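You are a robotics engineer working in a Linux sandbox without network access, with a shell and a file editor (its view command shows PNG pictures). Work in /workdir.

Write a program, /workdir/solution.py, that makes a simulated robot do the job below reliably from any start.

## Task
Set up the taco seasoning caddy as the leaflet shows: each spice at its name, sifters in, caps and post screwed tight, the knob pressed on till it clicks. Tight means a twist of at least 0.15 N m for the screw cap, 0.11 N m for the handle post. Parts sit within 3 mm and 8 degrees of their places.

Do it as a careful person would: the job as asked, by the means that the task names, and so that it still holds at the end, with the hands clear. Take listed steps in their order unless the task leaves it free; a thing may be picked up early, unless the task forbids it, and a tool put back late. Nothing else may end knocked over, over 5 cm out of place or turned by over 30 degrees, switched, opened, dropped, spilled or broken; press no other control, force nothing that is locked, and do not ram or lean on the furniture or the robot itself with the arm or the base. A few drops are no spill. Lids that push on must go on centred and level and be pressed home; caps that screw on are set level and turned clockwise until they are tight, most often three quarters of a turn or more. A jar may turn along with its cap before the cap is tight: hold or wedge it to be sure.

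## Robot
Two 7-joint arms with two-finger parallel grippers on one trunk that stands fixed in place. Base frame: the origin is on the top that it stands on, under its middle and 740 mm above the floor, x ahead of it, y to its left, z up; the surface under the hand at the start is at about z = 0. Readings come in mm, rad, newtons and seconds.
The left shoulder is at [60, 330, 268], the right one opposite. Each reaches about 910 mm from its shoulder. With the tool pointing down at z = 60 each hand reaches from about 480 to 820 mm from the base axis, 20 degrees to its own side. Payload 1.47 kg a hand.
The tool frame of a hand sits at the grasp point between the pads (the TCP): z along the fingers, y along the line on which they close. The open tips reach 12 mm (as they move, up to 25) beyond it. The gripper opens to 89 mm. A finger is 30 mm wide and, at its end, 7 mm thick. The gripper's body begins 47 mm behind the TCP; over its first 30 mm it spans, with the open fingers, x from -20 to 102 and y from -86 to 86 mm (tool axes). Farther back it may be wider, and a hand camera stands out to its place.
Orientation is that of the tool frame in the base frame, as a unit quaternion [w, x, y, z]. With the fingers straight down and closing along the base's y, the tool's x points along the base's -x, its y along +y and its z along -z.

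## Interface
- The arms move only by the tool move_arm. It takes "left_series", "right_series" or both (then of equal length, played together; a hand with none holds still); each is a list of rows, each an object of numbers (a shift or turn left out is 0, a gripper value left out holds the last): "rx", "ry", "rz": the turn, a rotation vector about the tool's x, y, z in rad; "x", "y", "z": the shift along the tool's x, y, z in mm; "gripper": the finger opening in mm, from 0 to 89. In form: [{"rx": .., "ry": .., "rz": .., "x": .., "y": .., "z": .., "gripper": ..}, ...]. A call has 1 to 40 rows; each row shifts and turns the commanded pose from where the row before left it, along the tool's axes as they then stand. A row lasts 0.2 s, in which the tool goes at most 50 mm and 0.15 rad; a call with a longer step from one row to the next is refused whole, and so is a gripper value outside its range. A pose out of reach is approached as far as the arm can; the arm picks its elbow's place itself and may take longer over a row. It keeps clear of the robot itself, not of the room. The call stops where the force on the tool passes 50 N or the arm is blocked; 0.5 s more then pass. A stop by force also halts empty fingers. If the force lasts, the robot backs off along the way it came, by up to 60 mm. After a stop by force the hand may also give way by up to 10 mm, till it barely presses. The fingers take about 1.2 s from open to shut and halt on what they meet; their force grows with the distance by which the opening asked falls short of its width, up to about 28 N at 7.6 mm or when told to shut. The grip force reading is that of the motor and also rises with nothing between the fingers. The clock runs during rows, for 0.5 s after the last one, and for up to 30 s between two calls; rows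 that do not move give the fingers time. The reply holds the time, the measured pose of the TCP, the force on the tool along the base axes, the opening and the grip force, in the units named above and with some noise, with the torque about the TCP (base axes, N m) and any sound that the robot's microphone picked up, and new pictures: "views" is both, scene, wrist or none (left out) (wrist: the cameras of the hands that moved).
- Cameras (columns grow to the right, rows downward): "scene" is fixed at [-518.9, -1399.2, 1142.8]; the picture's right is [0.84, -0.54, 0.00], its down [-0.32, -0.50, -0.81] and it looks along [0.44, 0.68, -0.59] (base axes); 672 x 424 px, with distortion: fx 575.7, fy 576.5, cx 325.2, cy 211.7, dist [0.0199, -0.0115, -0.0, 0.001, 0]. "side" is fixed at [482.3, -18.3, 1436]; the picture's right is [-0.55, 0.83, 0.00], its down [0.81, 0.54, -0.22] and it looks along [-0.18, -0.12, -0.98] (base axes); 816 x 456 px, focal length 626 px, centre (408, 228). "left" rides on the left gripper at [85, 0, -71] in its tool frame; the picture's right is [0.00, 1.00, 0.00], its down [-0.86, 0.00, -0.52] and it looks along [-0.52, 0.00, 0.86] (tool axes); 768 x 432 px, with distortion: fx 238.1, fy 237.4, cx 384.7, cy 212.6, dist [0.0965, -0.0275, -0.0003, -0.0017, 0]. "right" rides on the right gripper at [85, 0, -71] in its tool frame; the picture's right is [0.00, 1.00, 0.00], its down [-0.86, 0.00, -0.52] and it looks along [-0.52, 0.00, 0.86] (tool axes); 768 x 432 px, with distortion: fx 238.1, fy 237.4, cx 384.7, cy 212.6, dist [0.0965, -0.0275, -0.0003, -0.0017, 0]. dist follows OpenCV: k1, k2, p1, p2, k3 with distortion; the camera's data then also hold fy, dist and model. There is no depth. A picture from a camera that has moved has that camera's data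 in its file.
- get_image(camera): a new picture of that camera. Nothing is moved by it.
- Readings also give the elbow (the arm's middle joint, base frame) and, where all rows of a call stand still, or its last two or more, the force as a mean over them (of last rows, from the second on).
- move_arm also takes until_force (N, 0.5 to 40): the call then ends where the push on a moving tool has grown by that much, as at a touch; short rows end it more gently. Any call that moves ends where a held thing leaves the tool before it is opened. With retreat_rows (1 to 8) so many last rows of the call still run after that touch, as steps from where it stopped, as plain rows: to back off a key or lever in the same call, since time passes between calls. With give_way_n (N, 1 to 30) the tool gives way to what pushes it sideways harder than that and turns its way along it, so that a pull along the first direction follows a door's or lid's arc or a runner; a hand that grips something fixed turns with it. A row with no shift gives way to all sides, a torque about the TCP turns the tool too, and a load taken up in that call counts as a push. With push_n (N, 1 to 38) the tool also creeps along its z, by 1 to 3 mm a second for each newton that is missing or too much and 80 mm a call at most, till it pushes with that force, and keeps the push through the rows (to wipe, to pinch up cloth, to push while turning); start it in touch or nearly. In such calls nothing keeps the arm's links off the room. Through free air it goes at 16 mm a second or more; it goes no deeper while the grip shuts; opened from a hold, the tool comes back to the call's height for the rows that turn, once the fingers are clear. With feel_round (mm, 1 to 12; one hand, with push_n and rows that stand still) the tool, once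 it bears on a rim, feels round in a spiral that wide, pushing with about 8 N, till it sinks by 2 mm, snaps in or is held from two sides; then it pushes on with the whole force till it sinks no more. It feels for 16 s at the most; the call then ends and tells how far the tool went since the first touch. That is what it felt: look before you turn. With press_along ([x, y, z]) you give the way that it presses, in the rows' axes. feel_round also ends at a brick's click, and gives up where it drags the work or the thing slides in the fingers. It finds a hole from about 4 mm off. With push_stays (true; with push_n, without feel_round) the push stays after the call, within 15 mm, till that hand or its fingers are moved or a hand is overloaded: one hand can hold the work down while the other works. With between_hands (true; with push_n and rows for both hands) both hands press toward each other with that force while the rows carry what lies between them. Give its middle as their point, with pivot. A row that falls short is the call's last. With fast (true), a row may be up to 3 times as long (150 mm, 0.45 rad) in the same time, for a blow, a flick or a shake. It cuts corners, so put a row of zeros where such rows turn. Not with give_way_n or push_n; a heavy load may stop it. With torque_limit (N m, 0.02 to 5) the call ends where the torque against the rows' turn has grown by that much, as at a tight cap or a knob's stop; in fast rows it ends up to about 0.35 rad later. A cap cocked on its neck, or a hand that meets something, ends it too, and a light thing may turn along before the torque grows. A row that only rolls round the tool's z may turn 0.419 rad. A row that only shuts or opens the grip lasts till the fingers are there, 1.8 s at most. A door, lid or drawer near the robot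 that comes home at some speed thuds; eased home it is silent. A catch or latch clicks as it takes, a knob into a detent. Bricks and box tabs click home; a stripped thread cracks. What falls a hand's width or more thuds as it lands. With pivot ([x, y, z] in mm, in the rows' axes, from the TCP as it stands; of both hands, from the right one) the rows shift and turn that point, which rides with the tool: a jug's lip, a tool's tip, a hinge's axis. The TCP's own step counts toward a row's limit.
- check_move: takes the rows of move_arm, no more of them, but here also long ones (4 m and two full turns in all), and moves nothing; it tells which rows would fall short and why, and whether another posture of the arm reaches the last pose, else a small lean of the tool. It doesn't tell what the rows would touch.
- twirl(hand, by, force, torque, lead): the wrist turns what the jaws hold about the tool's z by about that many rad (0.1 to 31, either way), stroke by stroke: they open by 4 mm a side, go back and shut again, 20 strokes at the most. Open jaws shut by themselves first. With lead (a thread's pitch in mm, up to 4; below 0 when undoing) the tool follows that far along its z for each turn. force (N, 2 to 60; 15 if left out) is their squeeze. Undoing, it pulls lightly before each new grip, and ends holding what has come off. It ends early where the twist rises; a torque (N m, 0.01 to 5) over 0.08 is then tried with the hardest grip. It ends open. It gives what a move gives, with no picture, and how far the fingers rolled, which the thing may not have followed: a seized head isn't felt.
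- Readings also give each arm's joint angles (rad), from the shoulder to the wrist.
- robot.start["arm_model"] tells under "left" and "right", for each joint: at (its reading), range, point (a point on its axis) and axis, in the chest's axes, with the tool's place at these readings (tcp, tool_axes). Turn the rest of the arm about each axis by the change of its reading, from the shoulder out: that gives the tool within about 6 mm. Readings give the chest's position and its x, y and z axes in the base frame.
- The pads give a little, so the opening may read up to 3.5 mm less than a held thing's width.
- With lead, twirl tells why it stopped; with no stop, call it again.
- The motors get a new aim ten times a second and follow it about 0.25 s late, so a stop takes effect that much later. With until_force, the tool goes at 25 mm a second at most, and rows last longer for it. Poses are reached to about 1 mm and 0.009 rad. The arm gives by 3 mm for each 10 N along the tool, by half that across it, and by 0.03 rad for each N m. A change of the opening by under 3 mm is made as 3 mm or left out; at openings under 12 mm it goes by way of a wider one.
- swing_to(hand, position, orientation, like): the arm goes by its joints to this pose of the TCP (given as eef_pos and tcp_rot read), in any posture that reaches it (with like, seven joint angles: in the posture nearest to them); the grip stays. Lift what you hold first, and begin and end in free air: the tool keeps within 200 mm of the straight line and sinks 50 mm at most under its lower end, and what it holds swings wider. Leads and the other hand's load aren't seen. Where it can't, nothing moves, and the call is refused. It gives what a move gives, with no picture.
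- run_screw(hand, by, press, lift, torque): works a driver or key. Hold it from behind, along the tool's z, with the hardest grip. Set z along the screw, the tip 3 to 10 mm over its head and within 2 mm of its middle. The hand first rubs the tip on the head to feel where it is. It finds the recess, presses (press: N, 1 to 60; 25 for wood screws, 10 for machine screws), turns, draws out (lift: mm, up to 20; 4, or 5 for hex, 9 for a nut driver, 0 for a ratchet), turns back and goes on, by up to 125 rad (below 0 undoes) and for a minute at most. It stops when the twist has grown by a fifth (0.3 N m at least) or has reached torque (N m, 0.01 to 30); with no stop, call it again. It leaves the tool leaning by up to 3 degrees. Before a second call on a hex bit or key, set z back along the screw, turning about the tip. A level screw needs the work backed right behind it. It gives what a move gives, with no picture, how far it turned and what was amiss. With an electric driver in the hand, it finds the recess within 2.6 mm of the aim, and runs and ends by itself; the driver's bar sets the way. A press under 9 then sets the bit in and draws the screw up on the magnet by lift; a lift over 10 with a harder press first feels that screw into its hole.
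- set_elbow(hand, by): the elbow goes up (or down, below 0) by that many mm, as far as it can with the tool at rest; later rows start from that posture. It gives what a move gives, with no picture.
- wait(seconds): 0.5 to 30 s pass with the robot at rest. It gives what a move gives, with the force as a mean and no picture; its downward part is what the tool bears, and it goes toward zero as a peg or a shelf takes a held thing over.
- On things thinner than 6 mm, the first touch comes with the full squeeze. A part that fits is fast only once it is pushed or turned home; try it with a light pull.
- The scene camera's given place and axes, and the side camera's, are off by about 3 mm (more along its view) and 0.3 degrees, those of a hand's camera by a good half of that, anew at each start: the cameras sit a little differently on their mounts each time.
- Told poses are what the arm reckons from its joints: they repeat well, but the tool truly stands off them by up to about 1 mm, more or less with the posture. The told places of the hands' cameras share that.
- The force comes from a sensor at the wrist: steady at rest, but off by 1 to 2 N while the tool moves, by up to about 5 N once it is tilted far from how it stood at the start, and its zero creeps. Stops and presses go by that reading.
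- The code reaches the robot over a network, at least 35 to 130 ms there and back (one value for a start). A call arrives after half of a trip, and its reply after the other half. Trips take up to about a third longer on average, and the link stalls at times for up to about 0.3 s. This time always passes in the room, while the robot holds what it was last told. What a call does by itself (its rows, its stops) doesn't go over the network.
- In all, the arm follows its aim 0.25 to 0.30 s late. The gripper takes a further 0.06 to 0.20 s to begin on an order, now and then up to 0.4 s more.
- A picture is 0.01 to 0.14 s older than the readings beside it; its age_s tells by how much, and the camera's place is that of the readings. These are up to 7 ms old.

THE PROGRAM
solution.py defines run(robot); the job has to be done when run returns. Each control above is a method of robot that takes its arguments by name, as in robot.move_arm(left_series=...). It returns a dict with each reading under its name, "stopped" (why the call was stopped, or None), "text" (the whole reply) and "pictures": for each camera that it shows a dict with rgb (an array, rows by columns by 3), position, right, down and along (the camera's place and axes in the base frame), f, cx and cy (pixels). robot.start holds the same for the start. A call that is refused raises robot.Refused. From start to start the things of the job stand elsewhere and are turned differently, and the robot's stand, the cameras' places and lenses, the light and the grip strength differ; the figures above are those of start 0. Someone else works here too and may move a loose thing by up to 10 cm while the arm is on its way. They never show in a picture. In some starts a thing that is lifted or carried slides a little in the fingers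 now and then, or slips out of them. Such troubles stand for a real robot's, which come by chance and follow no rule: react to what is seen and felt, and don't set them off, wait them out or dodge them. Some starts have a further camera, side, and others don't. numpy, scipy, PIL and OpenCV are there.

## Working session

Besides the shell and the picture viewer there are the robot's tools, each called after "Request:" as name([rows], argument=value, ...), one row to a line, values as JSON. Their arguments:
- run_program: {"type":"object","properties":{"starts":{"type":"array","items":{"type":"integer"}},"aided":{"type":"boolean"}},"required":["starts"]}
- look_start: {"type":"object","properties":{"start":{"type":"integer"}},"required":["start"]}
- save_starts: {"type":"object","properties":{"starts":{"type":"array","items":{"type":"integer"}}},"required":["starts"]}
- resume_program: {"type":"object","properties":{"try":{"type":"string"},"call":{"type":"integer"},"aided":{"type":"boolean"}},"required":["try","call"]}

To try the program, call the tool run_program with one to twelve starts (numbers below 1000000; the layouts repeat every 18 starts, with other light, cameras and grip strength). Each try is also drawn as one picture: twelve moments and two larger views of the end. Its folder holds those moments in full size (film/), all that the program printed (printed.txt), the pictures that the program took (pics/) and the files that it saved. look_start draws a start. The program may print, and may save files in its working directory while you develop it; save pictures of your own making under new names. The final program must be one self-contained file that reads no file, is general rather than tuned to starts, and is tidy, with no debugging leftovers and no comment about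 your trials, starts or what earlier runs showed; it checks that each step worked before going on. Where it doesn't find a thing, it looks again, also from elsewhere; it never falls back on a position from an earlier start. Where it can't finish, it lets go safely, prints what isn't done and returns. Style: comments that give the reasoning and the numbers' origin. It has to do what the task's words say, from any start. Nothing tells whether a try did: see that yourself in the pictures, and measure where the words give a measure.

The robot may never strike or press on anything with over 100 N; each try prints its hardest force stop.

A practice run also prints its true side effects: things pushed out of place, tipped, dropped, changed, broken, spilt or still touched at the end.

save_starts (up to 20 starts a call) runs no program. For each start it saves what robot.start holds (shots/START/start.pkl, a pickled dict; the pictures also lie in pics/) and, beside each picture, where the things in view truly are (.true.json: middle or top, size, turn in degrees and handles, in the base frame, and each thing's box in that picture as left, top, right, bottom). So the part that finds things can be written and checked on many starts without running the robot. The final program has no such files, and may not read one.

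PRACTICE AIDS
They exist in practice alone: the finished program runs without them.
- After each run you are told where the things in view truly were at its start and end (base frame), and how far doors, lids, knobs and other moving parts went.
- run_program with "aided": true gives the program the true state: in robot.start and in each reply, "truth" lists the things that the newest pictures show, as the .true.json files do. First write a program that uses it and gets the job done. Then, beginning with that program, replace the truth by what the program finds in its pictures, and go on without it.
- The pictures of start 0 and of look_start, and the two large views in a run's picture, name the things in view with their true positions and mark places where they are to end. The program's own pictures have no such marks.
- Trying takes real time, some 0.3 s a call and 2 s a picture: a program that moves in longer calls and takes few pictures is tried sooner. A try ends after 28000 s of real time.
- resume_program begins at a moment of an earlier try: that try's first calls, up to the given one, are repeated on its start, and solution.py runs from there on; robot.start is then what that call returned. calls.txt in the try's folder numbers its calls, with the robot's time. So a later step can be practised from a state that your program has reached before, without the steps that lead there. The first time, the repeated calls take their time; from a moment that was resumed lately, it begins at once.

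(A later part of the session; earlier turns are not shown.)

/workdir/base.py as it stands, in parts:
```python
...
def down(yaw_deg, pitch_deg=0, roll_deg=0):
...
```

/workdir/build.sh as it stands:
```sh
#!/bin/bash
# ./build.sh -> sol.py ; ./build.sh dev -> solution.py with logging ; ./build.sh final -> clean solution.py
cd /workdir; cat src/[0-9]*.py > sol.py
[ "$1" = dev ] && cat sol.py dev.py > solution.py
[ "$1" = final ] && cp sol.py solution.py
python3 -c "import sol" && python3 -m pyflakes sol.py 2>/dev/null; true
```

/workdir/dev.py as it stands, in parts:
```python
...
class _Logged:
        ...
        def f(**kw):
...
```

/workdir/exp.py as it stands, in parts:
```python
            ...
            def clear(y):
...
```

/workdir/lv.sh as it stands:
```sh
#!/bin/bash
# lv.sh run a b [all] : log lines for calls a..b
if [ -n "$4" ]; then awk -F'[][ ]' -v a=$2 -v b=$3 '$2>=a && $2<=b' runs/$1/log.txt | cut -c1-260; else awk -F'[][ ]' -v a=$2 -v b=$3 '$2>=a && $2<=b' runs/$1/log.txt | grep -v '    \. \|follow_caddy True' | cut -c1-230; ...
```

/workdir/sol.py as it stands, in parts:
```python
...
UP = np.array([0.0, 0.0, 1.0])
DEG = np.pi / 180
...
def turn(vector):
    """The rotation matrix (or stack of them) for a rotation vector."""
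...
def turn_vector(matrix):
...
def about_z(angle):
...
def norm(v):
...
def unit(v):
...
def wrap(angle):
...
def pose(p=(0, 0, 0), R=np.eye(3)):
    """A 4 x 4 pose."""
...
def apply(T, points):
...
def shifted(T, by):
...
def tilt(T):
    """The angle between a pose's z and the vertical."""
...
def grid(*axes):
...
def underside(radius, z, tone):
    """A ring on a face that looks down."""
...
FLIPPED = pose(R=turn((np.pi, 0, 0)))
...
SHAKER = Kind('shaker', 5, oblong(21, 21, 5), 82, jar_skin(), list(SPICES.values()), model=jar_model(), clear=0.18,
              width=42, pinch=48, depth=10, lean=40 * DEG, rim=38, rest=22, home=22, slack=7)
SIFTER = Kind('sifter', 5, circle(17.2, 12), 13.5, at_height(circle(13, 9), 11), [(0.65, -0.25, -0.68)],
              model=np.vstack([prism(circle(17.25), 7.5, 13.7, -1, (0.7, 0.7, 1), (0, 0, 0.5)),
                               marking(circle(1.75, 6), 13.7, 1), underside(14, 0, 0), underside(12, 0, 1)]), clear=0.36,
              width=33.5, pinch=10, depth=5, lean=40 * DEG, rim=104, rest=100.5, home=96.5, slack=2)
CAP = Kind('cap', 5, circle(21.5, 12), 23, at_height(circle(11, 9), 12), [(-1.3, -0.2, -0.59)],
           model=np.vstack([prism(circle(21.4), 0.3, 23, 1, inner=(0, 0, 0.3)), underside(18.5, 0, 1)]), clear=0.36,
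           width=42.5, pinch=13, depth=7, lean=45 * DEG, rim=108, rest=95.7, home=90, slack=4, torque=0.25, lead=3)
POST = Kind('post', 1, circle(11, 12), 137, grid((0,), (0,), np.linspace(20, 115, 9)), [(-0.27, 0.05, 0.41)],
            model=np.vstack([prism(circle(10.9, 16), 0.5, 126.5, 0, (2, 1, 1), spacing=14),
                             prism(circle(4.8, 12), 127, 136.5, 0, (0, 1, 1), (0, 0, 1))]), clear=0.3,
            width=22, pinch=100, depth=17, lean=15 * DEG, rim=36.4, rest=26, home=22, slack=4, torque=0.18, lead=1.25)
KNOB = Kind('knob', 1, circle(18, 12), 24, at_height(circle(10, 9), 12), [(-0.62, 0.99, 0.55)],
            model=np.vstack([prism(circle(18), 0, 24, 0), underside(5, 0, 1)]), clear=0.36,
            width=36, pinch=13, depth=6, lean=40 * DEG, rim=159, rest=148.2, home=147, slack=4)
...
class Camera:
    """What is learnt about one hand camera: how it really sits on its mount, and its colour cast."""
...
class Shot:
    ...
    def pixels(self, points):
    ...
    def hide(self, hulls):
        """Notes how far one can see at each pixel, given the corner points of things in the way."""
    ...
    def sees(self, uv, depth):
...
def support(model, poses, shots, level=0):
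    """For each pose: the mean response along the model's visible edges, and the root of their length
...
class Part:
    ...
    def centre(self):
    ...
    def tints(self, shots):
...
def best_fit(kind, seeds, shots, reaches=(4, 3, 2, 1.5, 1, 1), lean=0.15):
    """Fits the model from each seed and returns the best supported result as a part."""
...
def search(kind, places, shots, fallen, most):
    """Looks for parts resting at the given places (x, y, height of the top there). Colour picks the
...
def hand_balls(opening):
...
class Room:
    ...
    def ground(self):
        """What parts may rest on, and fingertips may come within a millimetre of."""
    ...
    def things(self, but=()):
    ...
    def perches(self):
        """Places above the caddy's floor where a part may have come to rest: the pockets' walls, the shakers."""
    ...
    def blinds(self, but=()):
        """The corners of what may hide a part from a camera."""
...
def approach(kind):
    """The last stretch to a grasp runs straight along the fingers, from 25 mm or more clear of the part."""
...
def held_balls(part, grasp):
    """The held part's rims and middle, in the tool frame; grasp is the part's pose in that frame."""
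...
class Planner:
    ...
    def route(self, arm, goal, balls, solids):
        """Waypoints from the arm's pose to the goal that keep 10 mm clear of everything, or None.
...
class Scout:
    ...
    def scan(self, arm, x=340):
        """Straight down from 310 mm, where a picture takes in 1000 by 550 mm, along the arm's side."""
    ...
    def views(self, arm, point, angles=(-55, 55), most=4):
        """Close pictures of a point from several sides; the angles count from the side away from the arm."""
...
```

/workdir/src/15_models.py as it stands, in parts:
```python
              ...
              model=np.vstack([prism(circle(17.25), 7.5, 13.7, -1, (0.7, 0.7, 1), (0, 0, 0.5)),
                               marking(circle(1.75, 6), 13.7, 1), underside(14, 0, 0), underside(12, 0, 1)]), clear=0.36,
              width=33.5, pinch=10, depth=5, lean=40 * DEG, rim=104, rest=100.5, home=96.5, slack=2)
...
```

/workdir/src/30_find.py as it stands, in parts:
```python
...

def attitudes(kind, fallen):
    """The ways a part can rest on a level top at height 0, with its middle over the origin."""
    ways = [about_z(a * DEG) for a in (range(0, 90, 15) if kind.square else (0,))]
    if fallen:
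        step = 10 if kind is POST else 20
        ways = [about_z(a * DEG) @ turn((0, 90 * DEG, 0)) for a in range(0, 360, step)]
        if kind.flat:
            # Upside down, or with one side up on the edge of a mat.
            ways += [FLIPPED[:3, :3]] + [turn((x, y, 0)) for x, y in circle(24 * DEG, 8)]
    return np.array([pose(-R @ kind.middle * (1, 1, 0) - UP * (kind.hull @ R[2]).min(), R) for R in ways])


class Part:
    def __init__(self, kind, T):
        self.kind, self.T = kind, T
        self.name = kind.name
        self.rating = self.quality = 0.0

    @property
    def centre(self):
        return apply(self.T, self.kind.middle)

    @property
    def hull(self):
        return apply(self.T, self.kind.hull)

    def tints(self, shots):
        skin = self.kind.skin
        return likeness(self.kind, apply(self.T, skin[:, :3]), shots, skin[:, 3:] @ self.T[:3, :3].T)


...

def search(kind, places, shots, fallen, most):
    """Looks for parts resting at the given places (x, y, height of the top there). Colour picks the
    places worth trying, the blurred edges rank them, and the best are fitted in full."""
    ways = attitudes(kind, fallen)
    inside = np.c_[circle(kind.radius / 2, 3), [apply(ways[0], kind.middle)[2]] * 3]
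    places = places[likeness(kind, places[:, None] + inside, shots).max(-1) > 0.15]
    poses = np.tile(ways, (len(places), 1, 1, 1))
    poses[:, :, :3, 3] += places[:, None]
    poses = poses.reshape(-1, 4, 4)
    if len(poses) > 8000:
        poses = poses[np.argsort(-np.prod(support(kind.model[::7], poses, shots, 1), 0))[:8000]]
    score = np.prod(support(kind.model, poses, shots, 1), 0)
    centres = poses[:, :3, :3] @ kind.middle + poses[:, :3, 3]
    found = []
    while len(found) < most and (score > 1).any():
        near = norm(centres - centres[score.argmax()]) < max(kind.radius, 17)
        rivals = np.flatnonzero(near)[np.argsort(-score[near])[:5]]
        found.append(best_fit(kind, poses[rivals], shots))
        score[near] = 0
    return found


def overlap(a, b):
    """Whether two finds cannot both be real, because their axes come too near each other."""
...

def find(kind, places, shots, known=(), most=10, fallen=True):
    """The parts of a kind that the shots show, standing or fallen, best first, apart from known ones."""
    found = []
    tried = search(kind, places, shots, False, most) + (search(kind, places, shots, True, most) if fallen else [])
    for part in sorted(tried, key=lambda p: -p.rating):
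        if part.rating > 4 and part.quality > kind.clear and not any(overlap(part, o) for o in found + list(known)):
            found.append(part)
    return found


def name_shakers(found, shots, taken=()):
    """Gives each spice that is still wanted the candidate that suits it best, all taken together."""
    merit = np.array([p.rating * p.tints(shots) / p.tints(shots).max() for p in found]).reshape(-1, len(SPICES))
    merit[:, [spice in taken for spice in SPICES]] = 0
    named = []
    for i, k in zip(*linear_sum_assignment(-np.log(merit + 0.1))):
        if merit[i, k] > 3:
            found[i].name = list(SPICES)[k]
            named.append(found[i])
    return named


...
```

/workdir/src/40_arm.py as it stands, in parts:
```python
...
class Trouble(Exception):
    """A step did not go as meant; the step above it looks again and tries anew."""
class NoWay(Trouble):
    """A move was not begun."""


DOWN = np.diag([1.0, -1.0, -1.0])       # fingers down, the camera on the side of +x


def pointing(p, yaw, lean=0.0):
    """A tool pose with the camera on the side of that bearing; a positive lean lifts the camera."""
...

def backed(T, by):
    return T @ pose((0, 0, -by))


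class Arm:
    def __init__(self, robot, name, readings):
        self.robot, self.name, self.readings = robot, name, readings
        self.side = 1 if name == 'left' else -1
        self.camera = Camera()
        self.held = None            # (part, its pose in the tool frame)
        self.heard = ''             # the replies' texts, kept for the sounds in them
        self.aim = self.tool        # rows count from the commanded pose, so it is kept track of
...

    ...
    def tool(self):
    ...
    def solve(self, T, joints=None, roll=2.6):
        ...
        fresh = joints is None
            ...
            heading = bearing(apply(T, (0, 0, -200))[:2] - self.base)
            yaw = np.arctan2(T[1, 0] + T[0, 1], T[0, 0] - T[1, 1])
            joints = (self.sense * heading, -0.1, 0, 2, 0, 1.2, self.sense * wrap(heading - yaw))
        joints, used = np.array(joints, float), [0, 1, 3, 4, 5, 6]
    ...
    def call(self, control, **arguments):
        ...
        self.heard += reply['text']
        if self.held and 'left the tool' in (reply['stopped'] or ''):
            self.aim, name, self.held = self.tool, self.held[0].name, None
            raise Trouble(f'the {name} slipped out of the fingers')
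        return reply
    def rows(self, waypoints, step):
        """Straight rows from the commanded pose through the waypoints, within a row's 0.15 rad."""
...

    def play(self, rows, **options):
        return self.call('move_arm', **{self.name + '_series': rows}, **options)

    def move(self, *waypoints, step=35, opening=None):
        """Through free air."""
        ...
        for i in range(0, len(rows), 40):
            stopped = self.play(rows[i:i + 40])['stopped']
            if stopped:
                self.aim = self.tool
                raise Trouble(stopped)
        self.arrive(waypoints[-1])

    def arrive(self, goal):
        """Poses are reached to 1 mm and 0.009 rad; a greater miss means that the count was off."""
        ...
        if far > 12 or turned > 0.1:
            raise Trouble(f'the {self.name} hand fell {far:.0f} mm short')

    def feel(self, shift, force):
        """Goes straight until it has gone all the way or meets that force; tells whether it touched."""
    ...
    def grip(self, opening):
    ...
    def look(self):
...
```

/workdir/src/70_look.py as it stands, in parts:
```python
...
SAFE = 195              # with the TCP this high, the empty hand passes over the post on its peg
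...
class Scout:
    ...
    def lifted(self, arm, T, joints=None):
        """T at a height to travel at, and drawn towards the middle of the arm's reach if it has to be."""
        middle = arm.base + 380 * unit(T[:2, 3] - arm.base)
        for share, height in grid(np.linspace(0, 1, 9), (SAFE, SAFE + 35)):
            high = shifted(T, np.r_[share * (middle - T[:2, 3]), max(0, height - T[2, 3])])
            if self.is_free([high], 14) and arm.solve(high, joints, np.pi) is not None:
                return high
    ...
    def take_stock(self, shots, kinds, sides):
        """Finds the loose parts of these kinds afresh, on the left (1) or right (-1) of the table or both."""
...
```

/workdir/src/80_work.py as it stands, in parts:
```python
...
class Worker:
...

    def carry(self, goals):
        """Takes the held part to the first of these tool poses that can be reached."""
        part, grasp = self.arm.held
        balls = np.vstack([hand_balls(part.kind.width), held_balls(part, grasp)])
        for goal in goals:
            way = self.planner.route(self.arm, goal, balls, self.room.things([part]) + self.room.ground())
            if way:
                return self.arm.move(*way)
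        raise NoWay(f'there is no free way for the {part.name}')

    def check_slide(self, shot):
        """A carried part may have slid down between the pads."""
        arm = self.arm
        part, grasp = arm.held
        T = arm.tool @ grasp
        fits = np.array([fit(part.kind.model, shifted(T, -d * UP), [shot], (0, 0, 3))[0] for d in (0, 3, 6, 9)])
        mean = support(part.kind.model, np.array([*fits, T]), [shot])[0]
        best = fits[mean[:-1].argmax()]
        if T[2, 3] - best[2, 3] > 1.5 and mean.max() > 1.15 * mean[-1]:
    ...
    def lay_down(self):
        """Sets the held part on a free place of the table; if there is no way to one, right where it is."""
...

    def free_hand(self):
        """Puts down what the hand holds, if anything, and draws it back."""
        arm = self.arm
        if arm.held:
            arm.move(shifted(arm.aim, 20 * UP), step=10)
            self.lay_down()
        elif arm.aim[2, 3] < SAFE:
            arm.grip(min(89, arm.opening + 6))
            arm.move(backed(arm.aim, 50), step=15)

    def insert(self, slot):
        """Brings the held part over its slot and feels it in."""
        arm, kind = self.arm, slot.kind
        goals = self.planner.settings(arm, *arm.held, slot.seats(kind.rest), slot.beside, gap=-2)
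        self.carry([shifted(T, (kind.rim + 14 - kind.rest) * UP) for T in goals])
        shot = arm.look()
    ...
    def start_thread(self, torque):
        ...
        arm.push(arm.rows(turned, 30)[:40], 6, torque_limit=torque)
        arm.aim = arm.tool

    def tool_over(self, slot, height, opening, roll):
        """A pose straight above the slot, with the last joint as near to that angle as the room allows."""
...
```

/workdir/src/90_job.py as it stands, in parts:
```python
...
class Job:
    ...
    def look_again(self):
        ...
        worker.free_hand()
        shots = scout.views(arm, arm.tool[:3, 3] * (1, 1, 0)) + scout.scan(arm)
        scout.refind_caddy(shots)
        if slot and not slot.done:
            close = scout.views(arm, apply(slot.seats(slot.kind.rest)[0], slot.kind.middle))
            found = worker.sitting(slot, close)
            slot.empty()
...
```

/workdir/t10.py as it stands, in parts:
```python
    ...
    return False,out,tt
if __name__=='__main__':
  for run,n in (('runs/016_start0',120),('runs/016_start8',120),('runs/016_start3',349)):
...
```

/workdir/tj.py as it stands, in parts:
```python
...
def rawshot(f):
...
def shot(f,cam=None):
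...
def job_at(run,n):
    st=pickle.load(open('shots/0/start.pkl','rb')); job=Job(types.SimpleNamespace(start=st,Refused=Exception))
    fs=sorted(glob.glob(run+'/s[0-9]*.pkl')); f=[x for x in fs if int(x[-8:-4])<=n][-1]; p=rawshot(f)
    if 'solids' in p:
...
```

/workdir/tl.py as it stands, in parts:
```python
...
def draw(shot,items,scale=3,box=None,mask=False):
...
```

```bash
cd /workdir; ./lv.sh 018_start1009 193 198 all | cut -c1-330; cat > t14.py <<'E'
from tj import *
run='runs/018_start1015'
job,p=job_at(run,136); cam=Camera(); cam.mount=p['mount']; cam.wood=p['wood']
shots=[shot(f'{run}/s{n:04d}.pkl',cam) for n in range(120,137,2)]
room=job.room; room.parts=[]
for s in shots: s.hide(room.blinds())
T=pose((538,367.5,0),about_z(0.1))
q=best_fit(SHAKER,[T@pose(R=about_z(a*DEG)) for a in range(0,90,15)],shots); print(q.centre,q.quality,q.rating,q.tints(shots))
print([ (round(support(SHAKER.model,q.T[None],[s])[0][0],2),round(support(SHAKER.model,q.T[None],[s])[1][0])) for s in shots])
ims=[cv2.resize(draw(s,[(SHAKER.model,q.T)],2),(768,432)) for s in shots[2:6]]
cv2.imwrite('tmp/a.png',np.vstack([np.hstack(ims[:2]),np.hstack(ims[2:])]))
t=time.time()
places = room.places(np.array([380, 0]), 320, 760); places=np.vstack([places[places[:,1]-room.caddy[1,3]>-130],room.perches()])
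for fallen in (0,1):
  for q in search(SHAKER,places,shots,fallen,10): print(fallen,q.centre.round(),round(tilt(q.T)/DEG),round(q.rating,1),round(q.quality,2),q.tints(shots).round(2))
  print(time.time()-t)
E
python3 t14.py
```

```text
[193 334s]    . r swing   [279.8, 0.1, 179.8] F [0.2, -0.1, -0.1] w 42.6 j3,7 [0.058, -0.073] 
[194 336s]    . r move_ 6  [279.8, 0.7, 148.7] F [0.0, -0.1, -0.4] w 13.7 j3,7 [0.061, -0.073] 
[195 337s]    . r move_ 5 {'until_force': 4} [279.9, 0.8, 135.1] F [-0.1, -0.5, 0.3] w 13.7 j3,7 [0.065, -0.073] stopped in row 5 (right hand): TOUCH
[196 340s]    . r move_ 12 {'push_n': 38, 'give_way_n': 2} [280.5, 0.9, 134.4] F [-1.2, -0.7, 37.8] w 14.1 j3,7 [0.068, -0.075] 
[197 341s]    . r move_ 10 {'push_n': 2, 'press_along': [-0.0, -0.0, 1.0], 'give_way_n': 1} [278.7, -1.8, 135.4] F [0.0, 0.1, 0.0] w 13.7 j3,7 [0.072, -0.075] stops so far: 1, the hardest at 50 N stopped in row 3 (right hand): the force on the tool passed its 
[198 343s]    . r move_ 6  [278.9, -1.9, 180.5] F [0.0, 0.1, -0.1] w 49.8 j3,7 [0.075, -0.08] stops so far: 1, the hardest at 50 N
[198 343s] choose == cap of CHILLI: cap [ 383.6 -189.7   19. ] right at [ 383.2 -189.7   37.1] yaw -60 slant 1 play 14 straight True 
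[538.67039563 368.55510141  41.06100835] 0.5233888328200716 23.641018717035713 [0.02447475 0.07419206 0.75215337 0.07448266 0.11153266]
[(np.float64(0.59), 31), (np.float64(0.58), 18), (np.float64(0.57), 19), (np.float64(0.41), 23), (np.float64(0.36), 23), (np.float64(0.0), 0), (np.float64(0.0), 0), (np.float64(0.0), 0), (np.float64(0.0), 0)]
0 [539. 369.  41.] 1 23.6 0.52 [0.02 0.07 0.75 0.07 0.11]
0 [325. 393.  48.] 2 10.4 0.35 [0.42 0.15 0.02 0.01 0.  ]
0 [418. 310.  48.] 0 16.8 0.41 [0.   0.   0.02 0.14 0.66]
0 [152. 237.  41.] 1 11.1 0.24 [0.   0.   0.12 0.78 0.18]
0 [305. 339.  48.] 4 5.6 0.17 [0.2  0.45 0.05 0.02 0.  ]
0 [301.  35.  78.] 4 4.2 0.13 [0.02 0.07 0.56 0.13 0.08]
0 [280. -10.  61.] 0 3.5 0.13 [0.02 0.04 0.39 0.22 0.07]
0 [299.  -4.  78.] 2 3.8 0.12 [0.02 0.05 0.54 0.21 0.09]
0 [288. 119.  77.] 4 3.8 0.14 [0.01 0.02 0.37 0.4  0.11]
0 [300. 317.  48.] 7 3.4 0.1 [0.07 0.14 0.05 0.44 0.02]
3.9811344146728516
1 [286. 114.  42.] 88 5.8 0.18 [0.01 0.03 0.46 0.13 0.08]
1 [415. 319.  31.] 87 5.0 0.13 [0.   0.   0.07 0.23 0.59]
1 [306.  47.  41.] 86 5.3 0.15 [0.03 0.09 0.67 0.07 0.08]
1 [284. -15.  44.] 93 5.2 0.17 [0.02 0.05 0.44 0.15 0.08]
1 [344. 108.  40.] 91 3.6 0.15 [0.01 0.04 0.23 0.28 0.06]
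1 [371. 451.  22.] 91 5.5 0.17 [0.02 0.09 0.6  0.16 0.09]
1 [534. 365.  24.] 91 4.8 0.13 [0.03 0.09 0.55 0.14 0.08]
1 [559. 379.  20.] 91 5.7 0.15 [0.02 0.06 0.72 0.07 0.11]
1 [360. 410.  21.] 92 4.9 0.15 [0.01 0.04 0.26 0.57 0.06]
1 [253. 132.  59.] 92 3.7 0.13 [0.01 0.02 0.37 0.26 0.09]
12.493214130401611
```

```bash
cd /workdir
python3 - <<'E'
import re
def sub(f,a,b,n=1):
    s=open('src/'+f).read(); assert s.count(a)>=1,(f,a); open('src/'+f,'w').write(s.replace(a,b,n))
sub('40_arm.py','''    """A move was not begun."""

''','''    """A move was not begun."""


class FellShort(Trouble):
    """The robot ended a move early, to keep clear of itself or at the end of its reach."""

''')
sub('40_arm.py','''def backed(T, by):''','''def yaw_of(T):
    """The yaw of a tool pose, whatever its lean."""
    return np.arctan2(T[1, 0] + T[0, 1], T[0, 0] - T[1, 1])


def backed(T, by):''')
sub('40_arm.py','''            yaw = np.arctan2(T[1, 0] + T[0, 1], T[0, 0] - T[1, 1])
            joints = (self.sense * heading, -0.1, 0, 2, 0, 1.2, self.sense * wrap(heading - yaw))''',
'''            joints = (self.sense * heading, -0.1, 0, 2, 0, 1.2, self.sense * wrap(heading - yaw_of(T)))''')
sub('40_arm.py','''        if self.held and 'left the tool' in (reply['stopped'] or ''):
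''','''        # Fingers that have closed further have lost the part, or hold it only by its neck.
        if self.held and ('left the tool' in (reply['stopped'] or '') or self.opening < self.held[0].kind.width - 4):
''')
sub('40_arm.py','''            raise Trouble(f'the {name} slipped out of the fingers')''','''            raise Trouble(f'the {name} slipped in the fingers')''')
sub('40_arm.py','''    def play(self, rows, **options):
''','''    def play(self, rows, **options):
        self.shut = rows[0].get('gripper', not self.shut) == 0
''')
sub('40_arm.py','''            stopped = self.play(rows[i:i + 40])['stopped']
            if stopped:
                self.aim = self.tool
                raise Trouble(stopped)
        self.arrive(waypoints[-1])''','''            reply = self.play(rows[i:i + 40])
            if reply['stopped']:
                self.aim = self.tool
                raise Trouble(reply['stopped'])
            if 'out of reach' in reply['text']:
                break
        self.arrive(waypoints[-1])''')
sub('40_arm.py','''raise Trouble(f'the {self.name} hand fell''','''raise FellShort(f'the {self.name} hand fell''')
sub('40_arm.py','''        self.shut = rows[0].get('gripper', not self.shut) == 0
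''','')
sub('70_look.py','''        """T at a height to travel at, and drawn towards the middle of the arm's reach if it has to be."""
        middle = arm.base + 380 * unit(T[:2, 3] - arm.base)
        for share, height in grid(np.linspace(0, 1, 9), (SAFE, SAFE + 35)):
            high = shifted(T, np.r_[share * (middle - T[:2, 3]), max(0, height - T[2, 3])])
''','''        """T at a height to travel at; if it has to be, drawn towards the middle of the arm's reach and set upright."""
        middle = arm.base + 380 * unit(T[:2, 3] - arm.base)
        lean = turn_vector((np.linalg.inv(T) @ pointing(T[:3, 3], yaw_of(T)))[:3, :3])
        for righted, share, height in grid((0, 0.5, 1), np.linspace(0, 1, 9), (SAFE, SAFE + 35)):
            high = shifted(T, np.r_[share * (middle - T[:2, 3]), max(0, height - T[2, 3])]) @ pose(R=turn(righted * lean))
''')
sub('30_find.py','''linear_sum_assignment(-np.log(merit + 0.1))''','''linear_sum_assignment(-np.log(np.maximum(merit, 3)))''')
s=open('src/30_find.py').read()
a=s.index('def attitudes'); b=s.index('class Part')
s=s[:a]+'''def attitudes(kind, tilts):
    """The ways a part can rest at these tilts (degrees) on a top at height 0, with its middle over the origin."""
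    ways = []
    for angle in tilts:
        if angle % 180:
            yaws = range(0, 360, 10 if kind is POST else 20)
        else:
            yaws = range(0, 90, 15) if kind.square else (0,)
        ways += [about_z(yaw * DEG) @ turn((0, angle * DEG, 0)) for yaw in yaws]
    return np.array([pose(-R @ kind.middle * (1, 1, 0) - UP * (kind.hull @ R[2]).min(), R) for R in ways])


'''+s[b:]
open('src/30_find.py','w').write(s)
sub('30_find.py','def search(kind, places, shots, fallen, most):','def search(kind, places, shots, tilts, most):')
sub('30_find.py','ways = attitudes(kind, fallen)','ways = attitudes(kind, tilts)')
sub('30_find.py','''def find(kind, places, shots, known=(), most=10, fallen=True):
    """The parts of a kind that the shots show, standing or fallen, best first, apart from known ones."""
    found = []
    tried = search(kind, places, shots, False, most) + (search(kind, places, shots, True, most) if fallen else [])
''','''def find(kind, places, shots, known):
    """The parts of a kind that the shots show, best first, apart from known ones."""
    # Standing, lying, leaning on something, and for flat ones upside down. A sifter also lies at 67 degrees, on flange and plug.
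    groups = [(0,), (90, 67) if kind is SIFTER else (90,), (22, 45)] + [(180, 157)] * kind.flat
    found = []
    tried = [part for tilts in groups for part in search(kind, places, shots, tilts, kind.count + 5)]
''')
E
./build.sh; cat > t14.py <<'E'
from tj import *
import sys
def stock(run,ns,kinds,side):
    job,p=job_at(run,ns[-1]); cam=Camera(); cam.mount=p['mount']; cam.wood=p['wood']
    shots=[shot(f,cam) for f in sorted(glob.glob(run+'/s[0-9]*.pkl')) if ns[0]<=int(f[-8:-4])<=ns[-1]]
    t=time.time(); job.scout.take_stock(shots,kinds,[side])
    print(run[5:],ns,len(shots),' '.join(f"{p.name[:4]}{p.centre.round().astype(int).tolist()}/{tilt(p.T) / DEG:.0f}/r{p.rating:.0f}q{p.quality*100:.0f}".replace(' ', '') for p in job.room.parts if p.kind in kinds and p not in job.room.mounted),round(time.time()-t))
    print('   truth',' '.join(f"{t['name'][:4]}{np.round(t['centre']).astype(int).tolist()}/{t['tilt']}".replace(' ','') for t in {t['name']:t for s in shots for t in s.truth}.values() if t['centre'][1]*side>0 and abs(t['tilt'])>3))
    return job,shots
if __name__=='__main__':
    stock('runs/018_start1015',(58,74),(SHAKER,POST),1)
    stock('runs/018_start1015',(120,136),(SHAKER,POST),1)
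    stock('runs/018_start1009',(270,288),(SIFTER,CAP,KNOB),-1)
    stock('runs/018_start1009',(496,514),(SIFTER,CAP,KNOB),-1)
E
python3 t14.py
```

```text
Traceback (most recent call last):
  File "/workdir/t14.py", line 11, in <module>
    stock('runs/018_start1015',(58,74),(SHAKER,POST),1)
    ~~~~~^^^^^^^^^^^^^^^^^^^^^^^^^^^^^^^^^^^^^^^^^^^^^^
  File "/workdir/t14.py", line 6, in stock
    t=time.time(); job.scout.take_stock(shots,kinds,[side])
                   ~~~~~~~~~~~~~~~~~~~~^^^^^^^^^^^^^^^^^^^^
  File "/workdir/sol.py", line 1272, in take_stock
    found = find(kind, places, shots, room.mounted) if len(taken) < kind.count else []
            ~~~~^^^^^^^^^^^^^^^^^^^^^^^^^^^^^^^^^^^
  File "/workdir/sol.py", line 511, in find
    groups = [(0,), (90, 67) if kind is SIFTER else (90,), (22, 45)] + [(180, 157)] * kind.flat
                                                                       ~~~~~~~~~~~~~^~~~~~~~~~~
TypeError: can't multiply sequence by non-int of type 'numpy.bool'
```

```bash
cd /workdir; sed -i 's/ + \[(180, 157)\] \* kind.flat/ + ([(180, 157)] if kind.flat else [])/' src/30_find.py; ./build.sh; python3 t14.py
```

```text
018_start1015 (58, 74) 9 CUMI[138,411,40]/1/r23q50 OREG[418,310,48]/0/r18q47 GARL[152,237,44]/14/r18q42 PAPR[306,336,51]/37/r17q50 CHIL[325,393,48]/1/r11q32 post[390,391,75]/0/r13q62 70
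   truth papr[306,336,51]/38 garl[152,237,45]/14
018_start1015 (120, 136) 9 CUMI[539,369,41]/1/r24q52 GARL[152,237,44]/14/r18q42 OREG[418,310,48]/0/r17q41 PAPR[306,336,51]/37/r13q43 CHIL[325,393,48]/2/r10q35 post[390,391,75]/0/r19q60 71
   truth papr[306,336,51]/38 garl[152,237,45]/14
018_start1009 (270, 288) 9 sift[174,-167,7]/1/r14q62 sift[228,-186,14]/1/r14q67 cap[383,-340,19]/1/r15q64 cap[383,-264,19]/2/r14q52 cap[451,-262,17]/3/r12q49 cap[425,-282,25]/24/r7q38 knob[477,-366,19]/3/r13q68 22
   truth sift[406,-310,14]/180
018_start1009 (496, 514) 9 sift[173,-167,6]/1/r13q61 sift[228,-186,13]/1/r13q65 sift[369,-296,10]/5/r10q47 cap[375,-340,19]/2/r16q64 cap[451,-263,19]/2/r13q50 cap[421,-282,28]/140/r8q47 knob[546,-227,19]/93/r8q66 23
   truth sift[369,-296,14]/180
```

```bash
cd /workdir; cat > t15.py <<'E'
from tj import *
run='runs/018_start1009'
fs=sorted(glob.glob(run+'/s[0-9]*.pkl'))
def crops(ns,c,r=45,most=6):
    out=[]
    for f in fs:
        if ns[0]<=int(f[-8:-4])<=ns[1]:
            p=rawshot(f)
            if p['hand']!='right': continue
            s=shot(f); uv=s.pixels(np.array(c,float)); d=apply(s.view,np.array(c,float))[2]
            if d>20 and 20<uv[0]<748 and 20<uv[1]<412 and s.sees(uv,50): out.append((d,s))
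    out.sort(key=lambda a:a[0])
    print([ (s.name[-8:-4],round(d)) for d,s in out[:most]], [(t['name'],t['centre'],t['tilt']) for t in out[0][1].truth if norm(np.array(t['centre'])-c)<70])
    ims=[cv2.resize(draw(s,[],6,(np.array(c,float),r)),(260,260)) for d,s in out[:most]]
    return np.hstack(ims+[np.zeros((260,260,3),np.uint8)]*(most-len(ims)))
cv2.imwrite('tmp/a.png',np.vstack([crops((496,700),(369,-296,14),30),crops((496,700),(228,-186,14),30),crops((496,700),(421,-282,26),36),crops((255,300),(412,-300,14),40)]))
E
python3 t15.py
```

```text
[('0632', 222), ('0500', 261), ('0512', 286), ('0649', 287), ('0608', 293), ('0663', 293)] [('sifter insert', [369.0, -296.0, 14.0], 180), ('screw cap', [420.0, -282.0, 29.0], 135), ('screw cap', [375.0, -341.0, 19.0], 0)]
[('0669', 225), ('0532', 226), ('0624', 227), ('0536', 258), ('0628', 259), ('0673', 259)] [('sifter insert', [228.0, -186.0, 14.0], 0), ('sifter insert', [173.0, -168.0, 7.0], 0)]
[('0500', 229), ('0512', 250), ('0649', 251), ('0608', 281), ('0663', 281), ('0653', 282)] [('sifter insert', [369.0, -296.0, 14.0], 180), ('screw cap', [420.0, -282.0, 29.0], 135), ('screw cap', [451.0, -263.0, 19.0], 0)]
[('0295', 100), ('0292', 148), ('0264', 187), ('0286', 204), ('0290', 214), ('0274', 228)] [('sifter insert', [406.0, -310.0, 14.0], 180), ('screw cap', [422.0, -282.0, 31.0], 134), ('screw cap', [382.0, -264.0, 19.0], 0), ('screw cap', [383.0, -341.0, 19.0], 0), ('screw cap', [451.0, -263.0, 19.0], 0)]
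```

View /workdir/tmp/a.png

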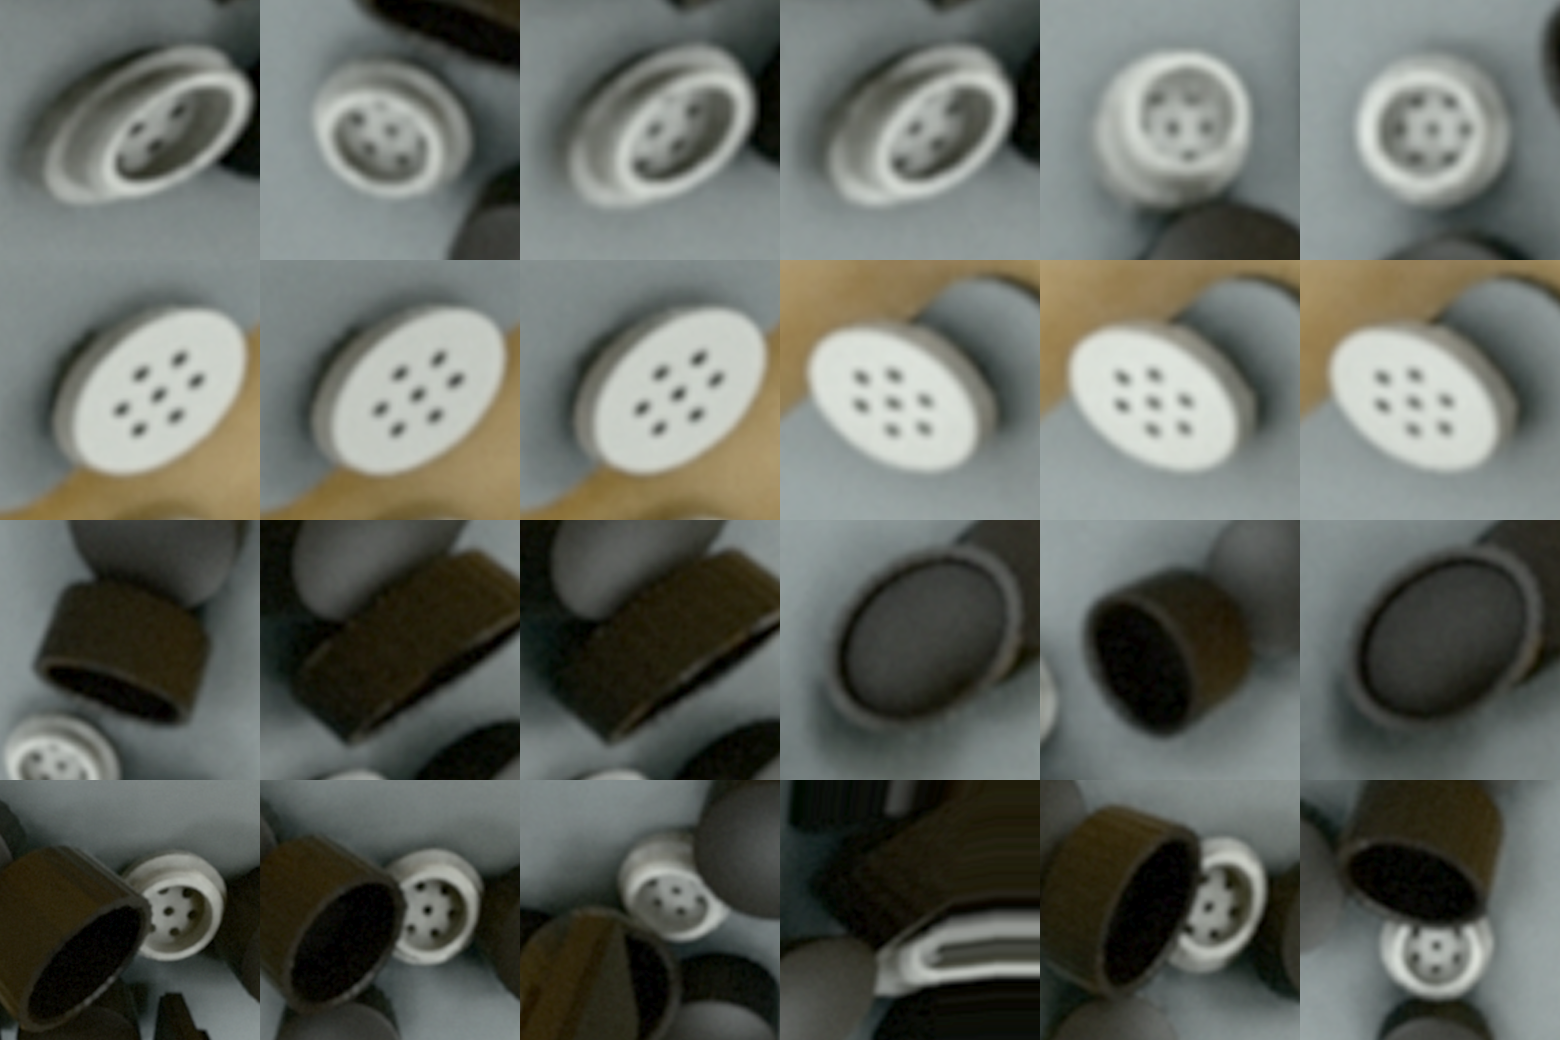

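```bash
cd /workdir; cat src/10_edges.py; cat > t16.py <<'E'
from tj import *
run='runs/018_start1009'
shots=[shot(f'{run}/s{n:04d}.pkl') for n in (500,512,608,632,649,663)]
T=pose((369,-296,20.7))@FLIPPED
q=best_fit(SIFTER,[T],shots); print(q.centre,tilt(q.T)/DEG,q.quality,q.rating,q.tints(shots))
u=best_fit(SIFTER,[pose((369,-296,z)) for z in (3,7)],shots); print(u.centre,tilt(u.T)/DEG,u.quality,u.rating,u.tints(shots))
T=pose((*q.centre[:2],20.7))@FLIPPED
for z in (0,1,7.5):
  print(z,[ (r,round(100*float(support(underside(r,z,1),T[None],shots)[0][0]))) for r in np.arange(9,18.6,.5).tolist()])
ims=[cv2.resize(draw(s,[(SIFTER.model,q.T)],8,(q.centre,28)),(260,260)) for s in shots]
cv2.imwrite('tmp/a.png',np.hstack(ims))
E
python3 t16.py
```

```text
# ---------------------------------------------------------------- edge models
# A model is a table with a row for each short piece of edge: its middle (0:3), its direction times
# its length (3:6), the normals of the faces to its left (6:9) and right (9:12), and then how it
# looks: weight and contrast as an outline (12, 13) and as an inner edge (14, 15). Contrast is +1
# where the thing (or the left face) is the darker side, -1 where it is the lighter, 0 if unknown.

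def pieces(start, end, left, right, looks, spacing):
    rows = []
    for a, b, l, r in zip(*np.broadcast_arrays(start, end, left, right)):
        n = max(1, round(norm(b - a) / spacing))
        rows += [np.r_[a + (b - a) * (i + 0.5) / n, (b - a) / n, l, r, looks] for i in range(n)]
    return np.array(rows)


def prism(outline, bottom, top, tone=0, weights=(1, 1, 1), inner=(0, 0, 0), spacing=7):
    """The edges of an upright prism; weights and inner go with its (bottom rim, sides, top rim)."""
    low, high = at_height(outline, bottom), at_height(outline, top)
    out = np.cross(unit(np.roll(low, -1, 0) - low), UP)
    ends = ((low, np.roll(low, -1, 0), out, -UP), (low, high, np.roll(out, 1, 0), out),
            (high, np.roll(high, -1, 0), UP, out))
    return np.vstack([pieces(*e, (w, tone, i, 0), spacing) for e, w, i in zip(ends, weights, inner) if w or i])


def marking(outline, z, tone, weight=1.0, spacing=7):
    """The border of a darker (+1) or lighter (-1) patch on a face that looks up."""
    p = at_height(outline, z)
    return pieces(p, np.roll(p, -1, 0), UP, UP, (0, 0, weight, tone), spacing)


def placed(model, T):
    rows = model.copy()
    rows[:, :12] = (model[:, :12].reshape(-1, 3) @ T[:3, :3].T).reshape(-1, 12)
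    rows[:, :3] += T[:3, 3]
    return rows

[ 369.44539894 -295.58684771   14.83166098] 178.79215427639593 0.25126584499239335 6.941920399243754 [0.5315593]
[ 369.72779108 -295.96649219   11.91018138] 4.436270329500746 0.4241099029013042 8.939194076652461 [0.60337509]
0 [(9.0, 38), (9.5, 47), (10.0, 52), (10.5, 51), (11.0, 43), (11.5, 28), (12.0, 9), (12.5, -11), (13.0, -30), (13.5, -44), (14.0, -53), (14.5, -57), (15.0, -55), (15.5, -49), (16.0, -41), (16.5, -33), (17.0, -25), (17.5, -19), (18.0, -14), (18.5, -10)]
1 [(9.0, 28), (9.5, 35), (10.0, 37), (10.5, 36), (11.0, 30), (11.5, 21), (12.0, 8), (12.5, -5), (13.0, -18), (13.5, -30), (14.0, -38), (14.5, -43), (15.0, -44), (15.5, -43), (16.0, -39), (16.5, -35), (17.0, -29), (17.5, -24), (18.0, -20), (18.5, -16)]
7.5 [(9.0, -21), (9.5, -18), (10.0, -16), (10.5, -13), (11.0, -9), (11.5, -5), (12.0, -1), (12.5, 4), (13.0, 7), (13.5, 8), (14.0, 6), (14.5, 1), (15.0, -6), (15.5, -14), (16.0, -24), (16.5, -32), (17.0, -37), (17.5, -39), (18.0, -37), (18.5, -32)]
```

View /workdir/tmp/a.png

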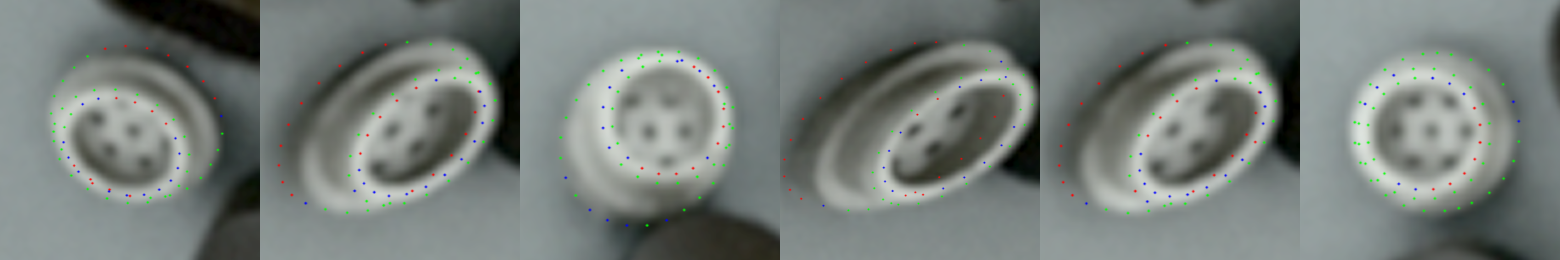

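```bash
cd /workdir; cat > t16.py <<'E'
from tj import *
import sol
run='runs/018_start1015'
job,p=job_at(run,74); cam=Camera(); cam.mount=p['mount']; cam.wood=p['wood']
shots=[shot(f'{run}/s{n:04d}.pkl',cam) for n in range(58,75,2)]
old=sol.support; oldb=sol.best_fit; acc={'b':0}
def sup(model,poses,shots,level=0):
    t=time.time(); r=old(model,poses,shots,level)
    if len(poses)>100: print('  support',len(model),len(poses),round(time.time()-t,1),'fits so far',round(acc['b'],1))
    return r
def bf(*a,**k):
    t=time.time(); r=oldb(*a,**k); acc['b']+=time.time()-t; return r
sol.support=sup; sol.best_fit=bf
job.scout.take_stock(shots,(SHAKER,POST),[1]); print(acc)
E
python3 t16.py
```

```text
  support 34 101754 2.6 fits so far 0
  support 232 8000 1.2 fits so far 0
  support 34 305676 7.3 fits so far 0.9
  support 232 8000 1.1 fits so far 0.9
  support 34 610488 14.1 fits so far 1.7
  support 232 8000 1.1 fits so far 1.7
  support 29 13183 0.3 fits so far 2.6
  support 200 8000 1.0 fits so far 2.6
  support 29 453924 10.2 fits so far 3.0
  support 200 8000 1.1 fits so far 3.0
  support 29 951552 21.7 fits so far 3.4
  support 200 8000 1.0 fits so far 3.4
{'b': 3.788194417953491}
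```

```bash
cd /workdir; cat > ed.py <<'E'
def sub(f,a,b,n=1):
    s=open('src/'+f).read(); assert s.count(a)>=1,(f,a); open('src/'+f,'w').write(s.replace(a,b,n))
def rep(f,a,b,new):
    s=open('src/'+f).read(); i=s.index(a); j=s.index(b,i+1) if b else len(s); open('src/'+f,'w').write(s[:i]+new+s[j:])
E
python3 - <<'E'
from ed import *
rep('30_find.py','def find(kind','def name_shakers','''def find(kind, places, shots, known):
    """The parts of a kind that the shots show, best first, apart from known ones."""
    # Standing, lying (a sifter also at 67 degrees, on flange and plug), leaning on something, upside down.
    groups = [(0,), (90, 67) if kind is SIFTER else (90,), (22, 45)] + ([(180, 157, 135)] if kind.flat else [])
    tried = []
    for tilts in groups:
        tried += search(kind, places, shots, tilts, kind.count + 5)
        found = []
        for part in sorted(tried, key=lambda p: -p.rating):
            if part.rating > 4 and part.quality > kind.clear and not any(overlap(part, o) for o in [*found, *known]):
                found.append(part)
        # A tall part that fits very well as it stands cannot be anything else.
        if not kind.flat and sum(p.quality > 1.7 * kind.clear for p in found) + sum(p.kind is kind for p in known) >= kind.count:
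            break
    return found


''')
sub('15_models.py','underside(14, 0, 0), underside(12, 0, 1)','underside(14.4, 0, -1), underside(10.2, 0, 1)')
rep('80_work.py','    def carry(self','    def check_slide','''    def carry(self, goals):
        """Takes the held part to the first of these tool poses that can be reached."""
        arm = self.arm
        part, grasp = arm.held
        balls = np.vstack([hand_balls(part.kind.width), held_balls(part, grasp)])
        for goal in goals:
            for _ in range(3):
                way = self.planner.route(arm, goal, balls, self.room.things([part]) + self.room.ground())
                if way is None:
                    break
                try:
                    return arm.move(*way)
                except FellShort:
                    # The arm is folded too tightly this near its foot; higher up it has more room.
                    arm.move(shifted(arm.aim, 25 * UP))
        raise NoWay(f'there is no free way for the {part.name}')

''')
rep('80_work.py','    def free_hand','    def insert','''    def free_hand(self):
        """Puts down what the hand holds, if anything, and lifts it clear."""
        arm = self.arm
        if arm.held:
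            arm.move(shifted(arm.aim, 20 * UP), step=10)
            return self.lay_down()
        if arm.shut:
            arm.grip(0)
            if arm.opening > 6:     # something that slipped still hangs in the fingers
                arm.feel(-(arm.aim[2, 3] - 30) * UP, 3)
        arm.grip(min(89, arm.opening + 12))
        if arm.aim[2, 3] < SAFE - 5:
            arm.move(shifted(arm.aim, 60 * UP), step=15)

''')
sub('40_arm.py','''    def play(self, rows, **options):
''','''    def play(self, rows, **options):
        if 'gripper' in rows[0]:
            self.shut = rows[0]['gripper'] == 0
''')
sub('40_arm.py','''        self.heard = ''  ''','''        self.shut = False           # whether the fingers were last told to shut
        self.heard = ''  ''')
sub('80_work.py','''        arm.aim = arm.tool
        arm.move(backed(arm.aim, approach(kind)), step=15)
''','''        arm.aim, arm.shut = arm.tool, False
        arm.move(backed(arm.aim, approach(kind)), step=15)
''')
sub('90_job.py','''shots = scout.views(arm, arm.tool[:3, 3] * (1, 1, 0)) + scout.scan(arm)''','''shots = [arm.look()] + scout.views(arm, arm.tool[:3, 3] * (1, 1, 0)) + scout.scan(arm)''')
sub('90_job.py','''slot.kind.middle))
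            found = worker''','''slot.kind.middle)) or [arm.look()]
            found = worker''')
E
grep -h 'refit [A-Z]' runs/01[468]_start*/log.txt | sed 's/.* q \([0-9.]*\) last \([0-9.]*\).*/\2 \1/' | sort -n | head -12 | tr '\n' ';'; grep -h 'refit [a-z]' runs/01[468]_start*/log.txt | sed 's/.*refit \([a-z]*\).* q \([0-9.]*\) last \([0-9.]*\).*/\3 \2 \1/' | sort -n | head -12 | tr '\n' ';'
```

```text
0.03 0.50;0.14 0.50;0.16 0.34;0.17 0.32;0.20 0.22;0.20 0.54;0.24 0.52;0.28 0.59;0.31 0.51;0.33 0.36;0.33 0.54;0.34 0.53;[114 231s] TROUBLE in refit the PAPRIKA is not where it was seen;[141 292s] TROUBLE in refit the CUMIN is not where it was seen;[145 211s] TROUBLE in refit the OREGANO is not where it was seen;[154 262s] TROUBLE in refit the CHILLI is not where it was seen;[174 270s] TROUBLE in refit the sifter is not where it was seen;[202 288s] TROUBLE in refit the sifter is not where it was seen;[202 431s] TROUBLE in refit the CHILLI is not where it was seen;[244 429s] TROUBLE in refit the sifter is not where it was seen;[454 690s] TROUBLE in refit the cap is not where it was seen;[64 111s] TROUBLE in refit the PAPRIKA is not where it was seen;[68 124s] TROUBLE in refit the PAPRIKA is not where it was seen;0.29 0.63 sifter;
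```

```bash
cd /workdir; grep 'refit [A-Za-z]* \[' runs/01[468]_start*/log.txt | awk '{for(i=1;i<=NF;i++) if($i=="last" && $(i+1)<0.32) print}' | cut -c6-190
```

```text
016_start3/log.txt:[65 120s] refit PAPRIKA [172.6 186.   54.7] tilt 0.0 q 0.32 last 0.17 err [31.6 10.  13.7] paprika tilt 0 tints [25. 76.  2.  0.  0.] 
018_start0/log.txt:[144 258s] refit CHILLI [531.1  61.9  21. ] tilt 90.0 q 0.54 last 0.20 err [-0.9 -0.1  0. ] chilli tilt 90 tints [61. 18.  3.  0.  0.] 
018_start0/log.txt:[180 335s] refit CHILLI [408.3  13.4  28. ] tilt 90.0 q 0.51 last 0.31 err [ 0.3 -0.6  0. ] chilli tilt 90 tints [10.  4.  3.  1.  0.] 
018_start1009/log.txt:[356 678s] refit post [133.7 439.4  11. ] tilt 90.0 q 0.50 last 0.30 err [-0.3  1.4 -0. ] handle tilt 90 
018_start1010/log.txt:[101 200s] refit CHILLI [346.1 196.7  28. ] tilt 90.0 q 0.52 last 0.24 err [-0.9 -0.3  0. ] chilli tilt 90 tints [18.  7.  1.  1.  0.] 
018_start1010/log.txt:[167 352s] refit CHILLI [538. 270.  21.] tilt 90.0 q 0.50 last 0.03 err [-0.  1.  0.] chilli tilt 90 tints [66. 32.  0.  0.  0.] 
018_start1010/log.txt:[199 427s] refit CHILLI [347.  218.   27.8] tilt 87.3 q 0.34 last 0.16 err [-66.  -22.   -0.2] chilli tilt 90 tints [ 9.  7.  3. 62.  4.] 
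018_start1015/log.txt:[111 227s] refit PAPRIKA [304.4 335.1  43.1] tilt 0.0 q 0.22 last 0.20 err [-1.6 -0.9 -7.9] paprika tilt 38 tints [16. 40.  2.  0.  0.] 
018_start3/log.txt:[126 200s] refit CUMIN [183.5 317.9  21. ] tilt 90.0 q 0.59 last 0.28 err [ 1.5 -0.1  0. ] cumin tilt 90 tints [ 2.  4. 86.  4. 12.] 
018_start3/log.txt:[129 204s] refit CUMIN [183.5 318.2  21. ] tilt 90.0 q 0.48 last -0.02 err [1.5 0.2 0. ] cumin tilt 90 tints [ 2.  4. 86.  4. 12.] 
018_start3/log.txt:[345 579s] refit sifter [ 245.4 -348.4   13.8] tilt 0.0 q 0.63 last 0.29 err [ 0.4 -0.4 -0.2] sifter tilt 0 
018_start8/log.txt:[127 201s] refit CHILLI [532.3 187.3  21. ] tilt 90.0 q 0.50 last 0.14 err [ 1.3 -0.7  0. ] chilli tilt 90 tints [46. 20.  7.  0.  0.] 
018_start8/log.txt:[261 442s] refit sifter [ 263.1 -272.2   13.8] tilt 0.0 q 0.61 last 0.30 err [ 0.1 -0.2 -0.2] sifter tilt 0 
018_start8/log.txt:[309 514s] refit sifter [ 182.4 -344.3    6.8] tilt 0.0 q 0.63 last 0.29 err [ 0.4 -0.3 -0.2] sifter tilt 0 
```

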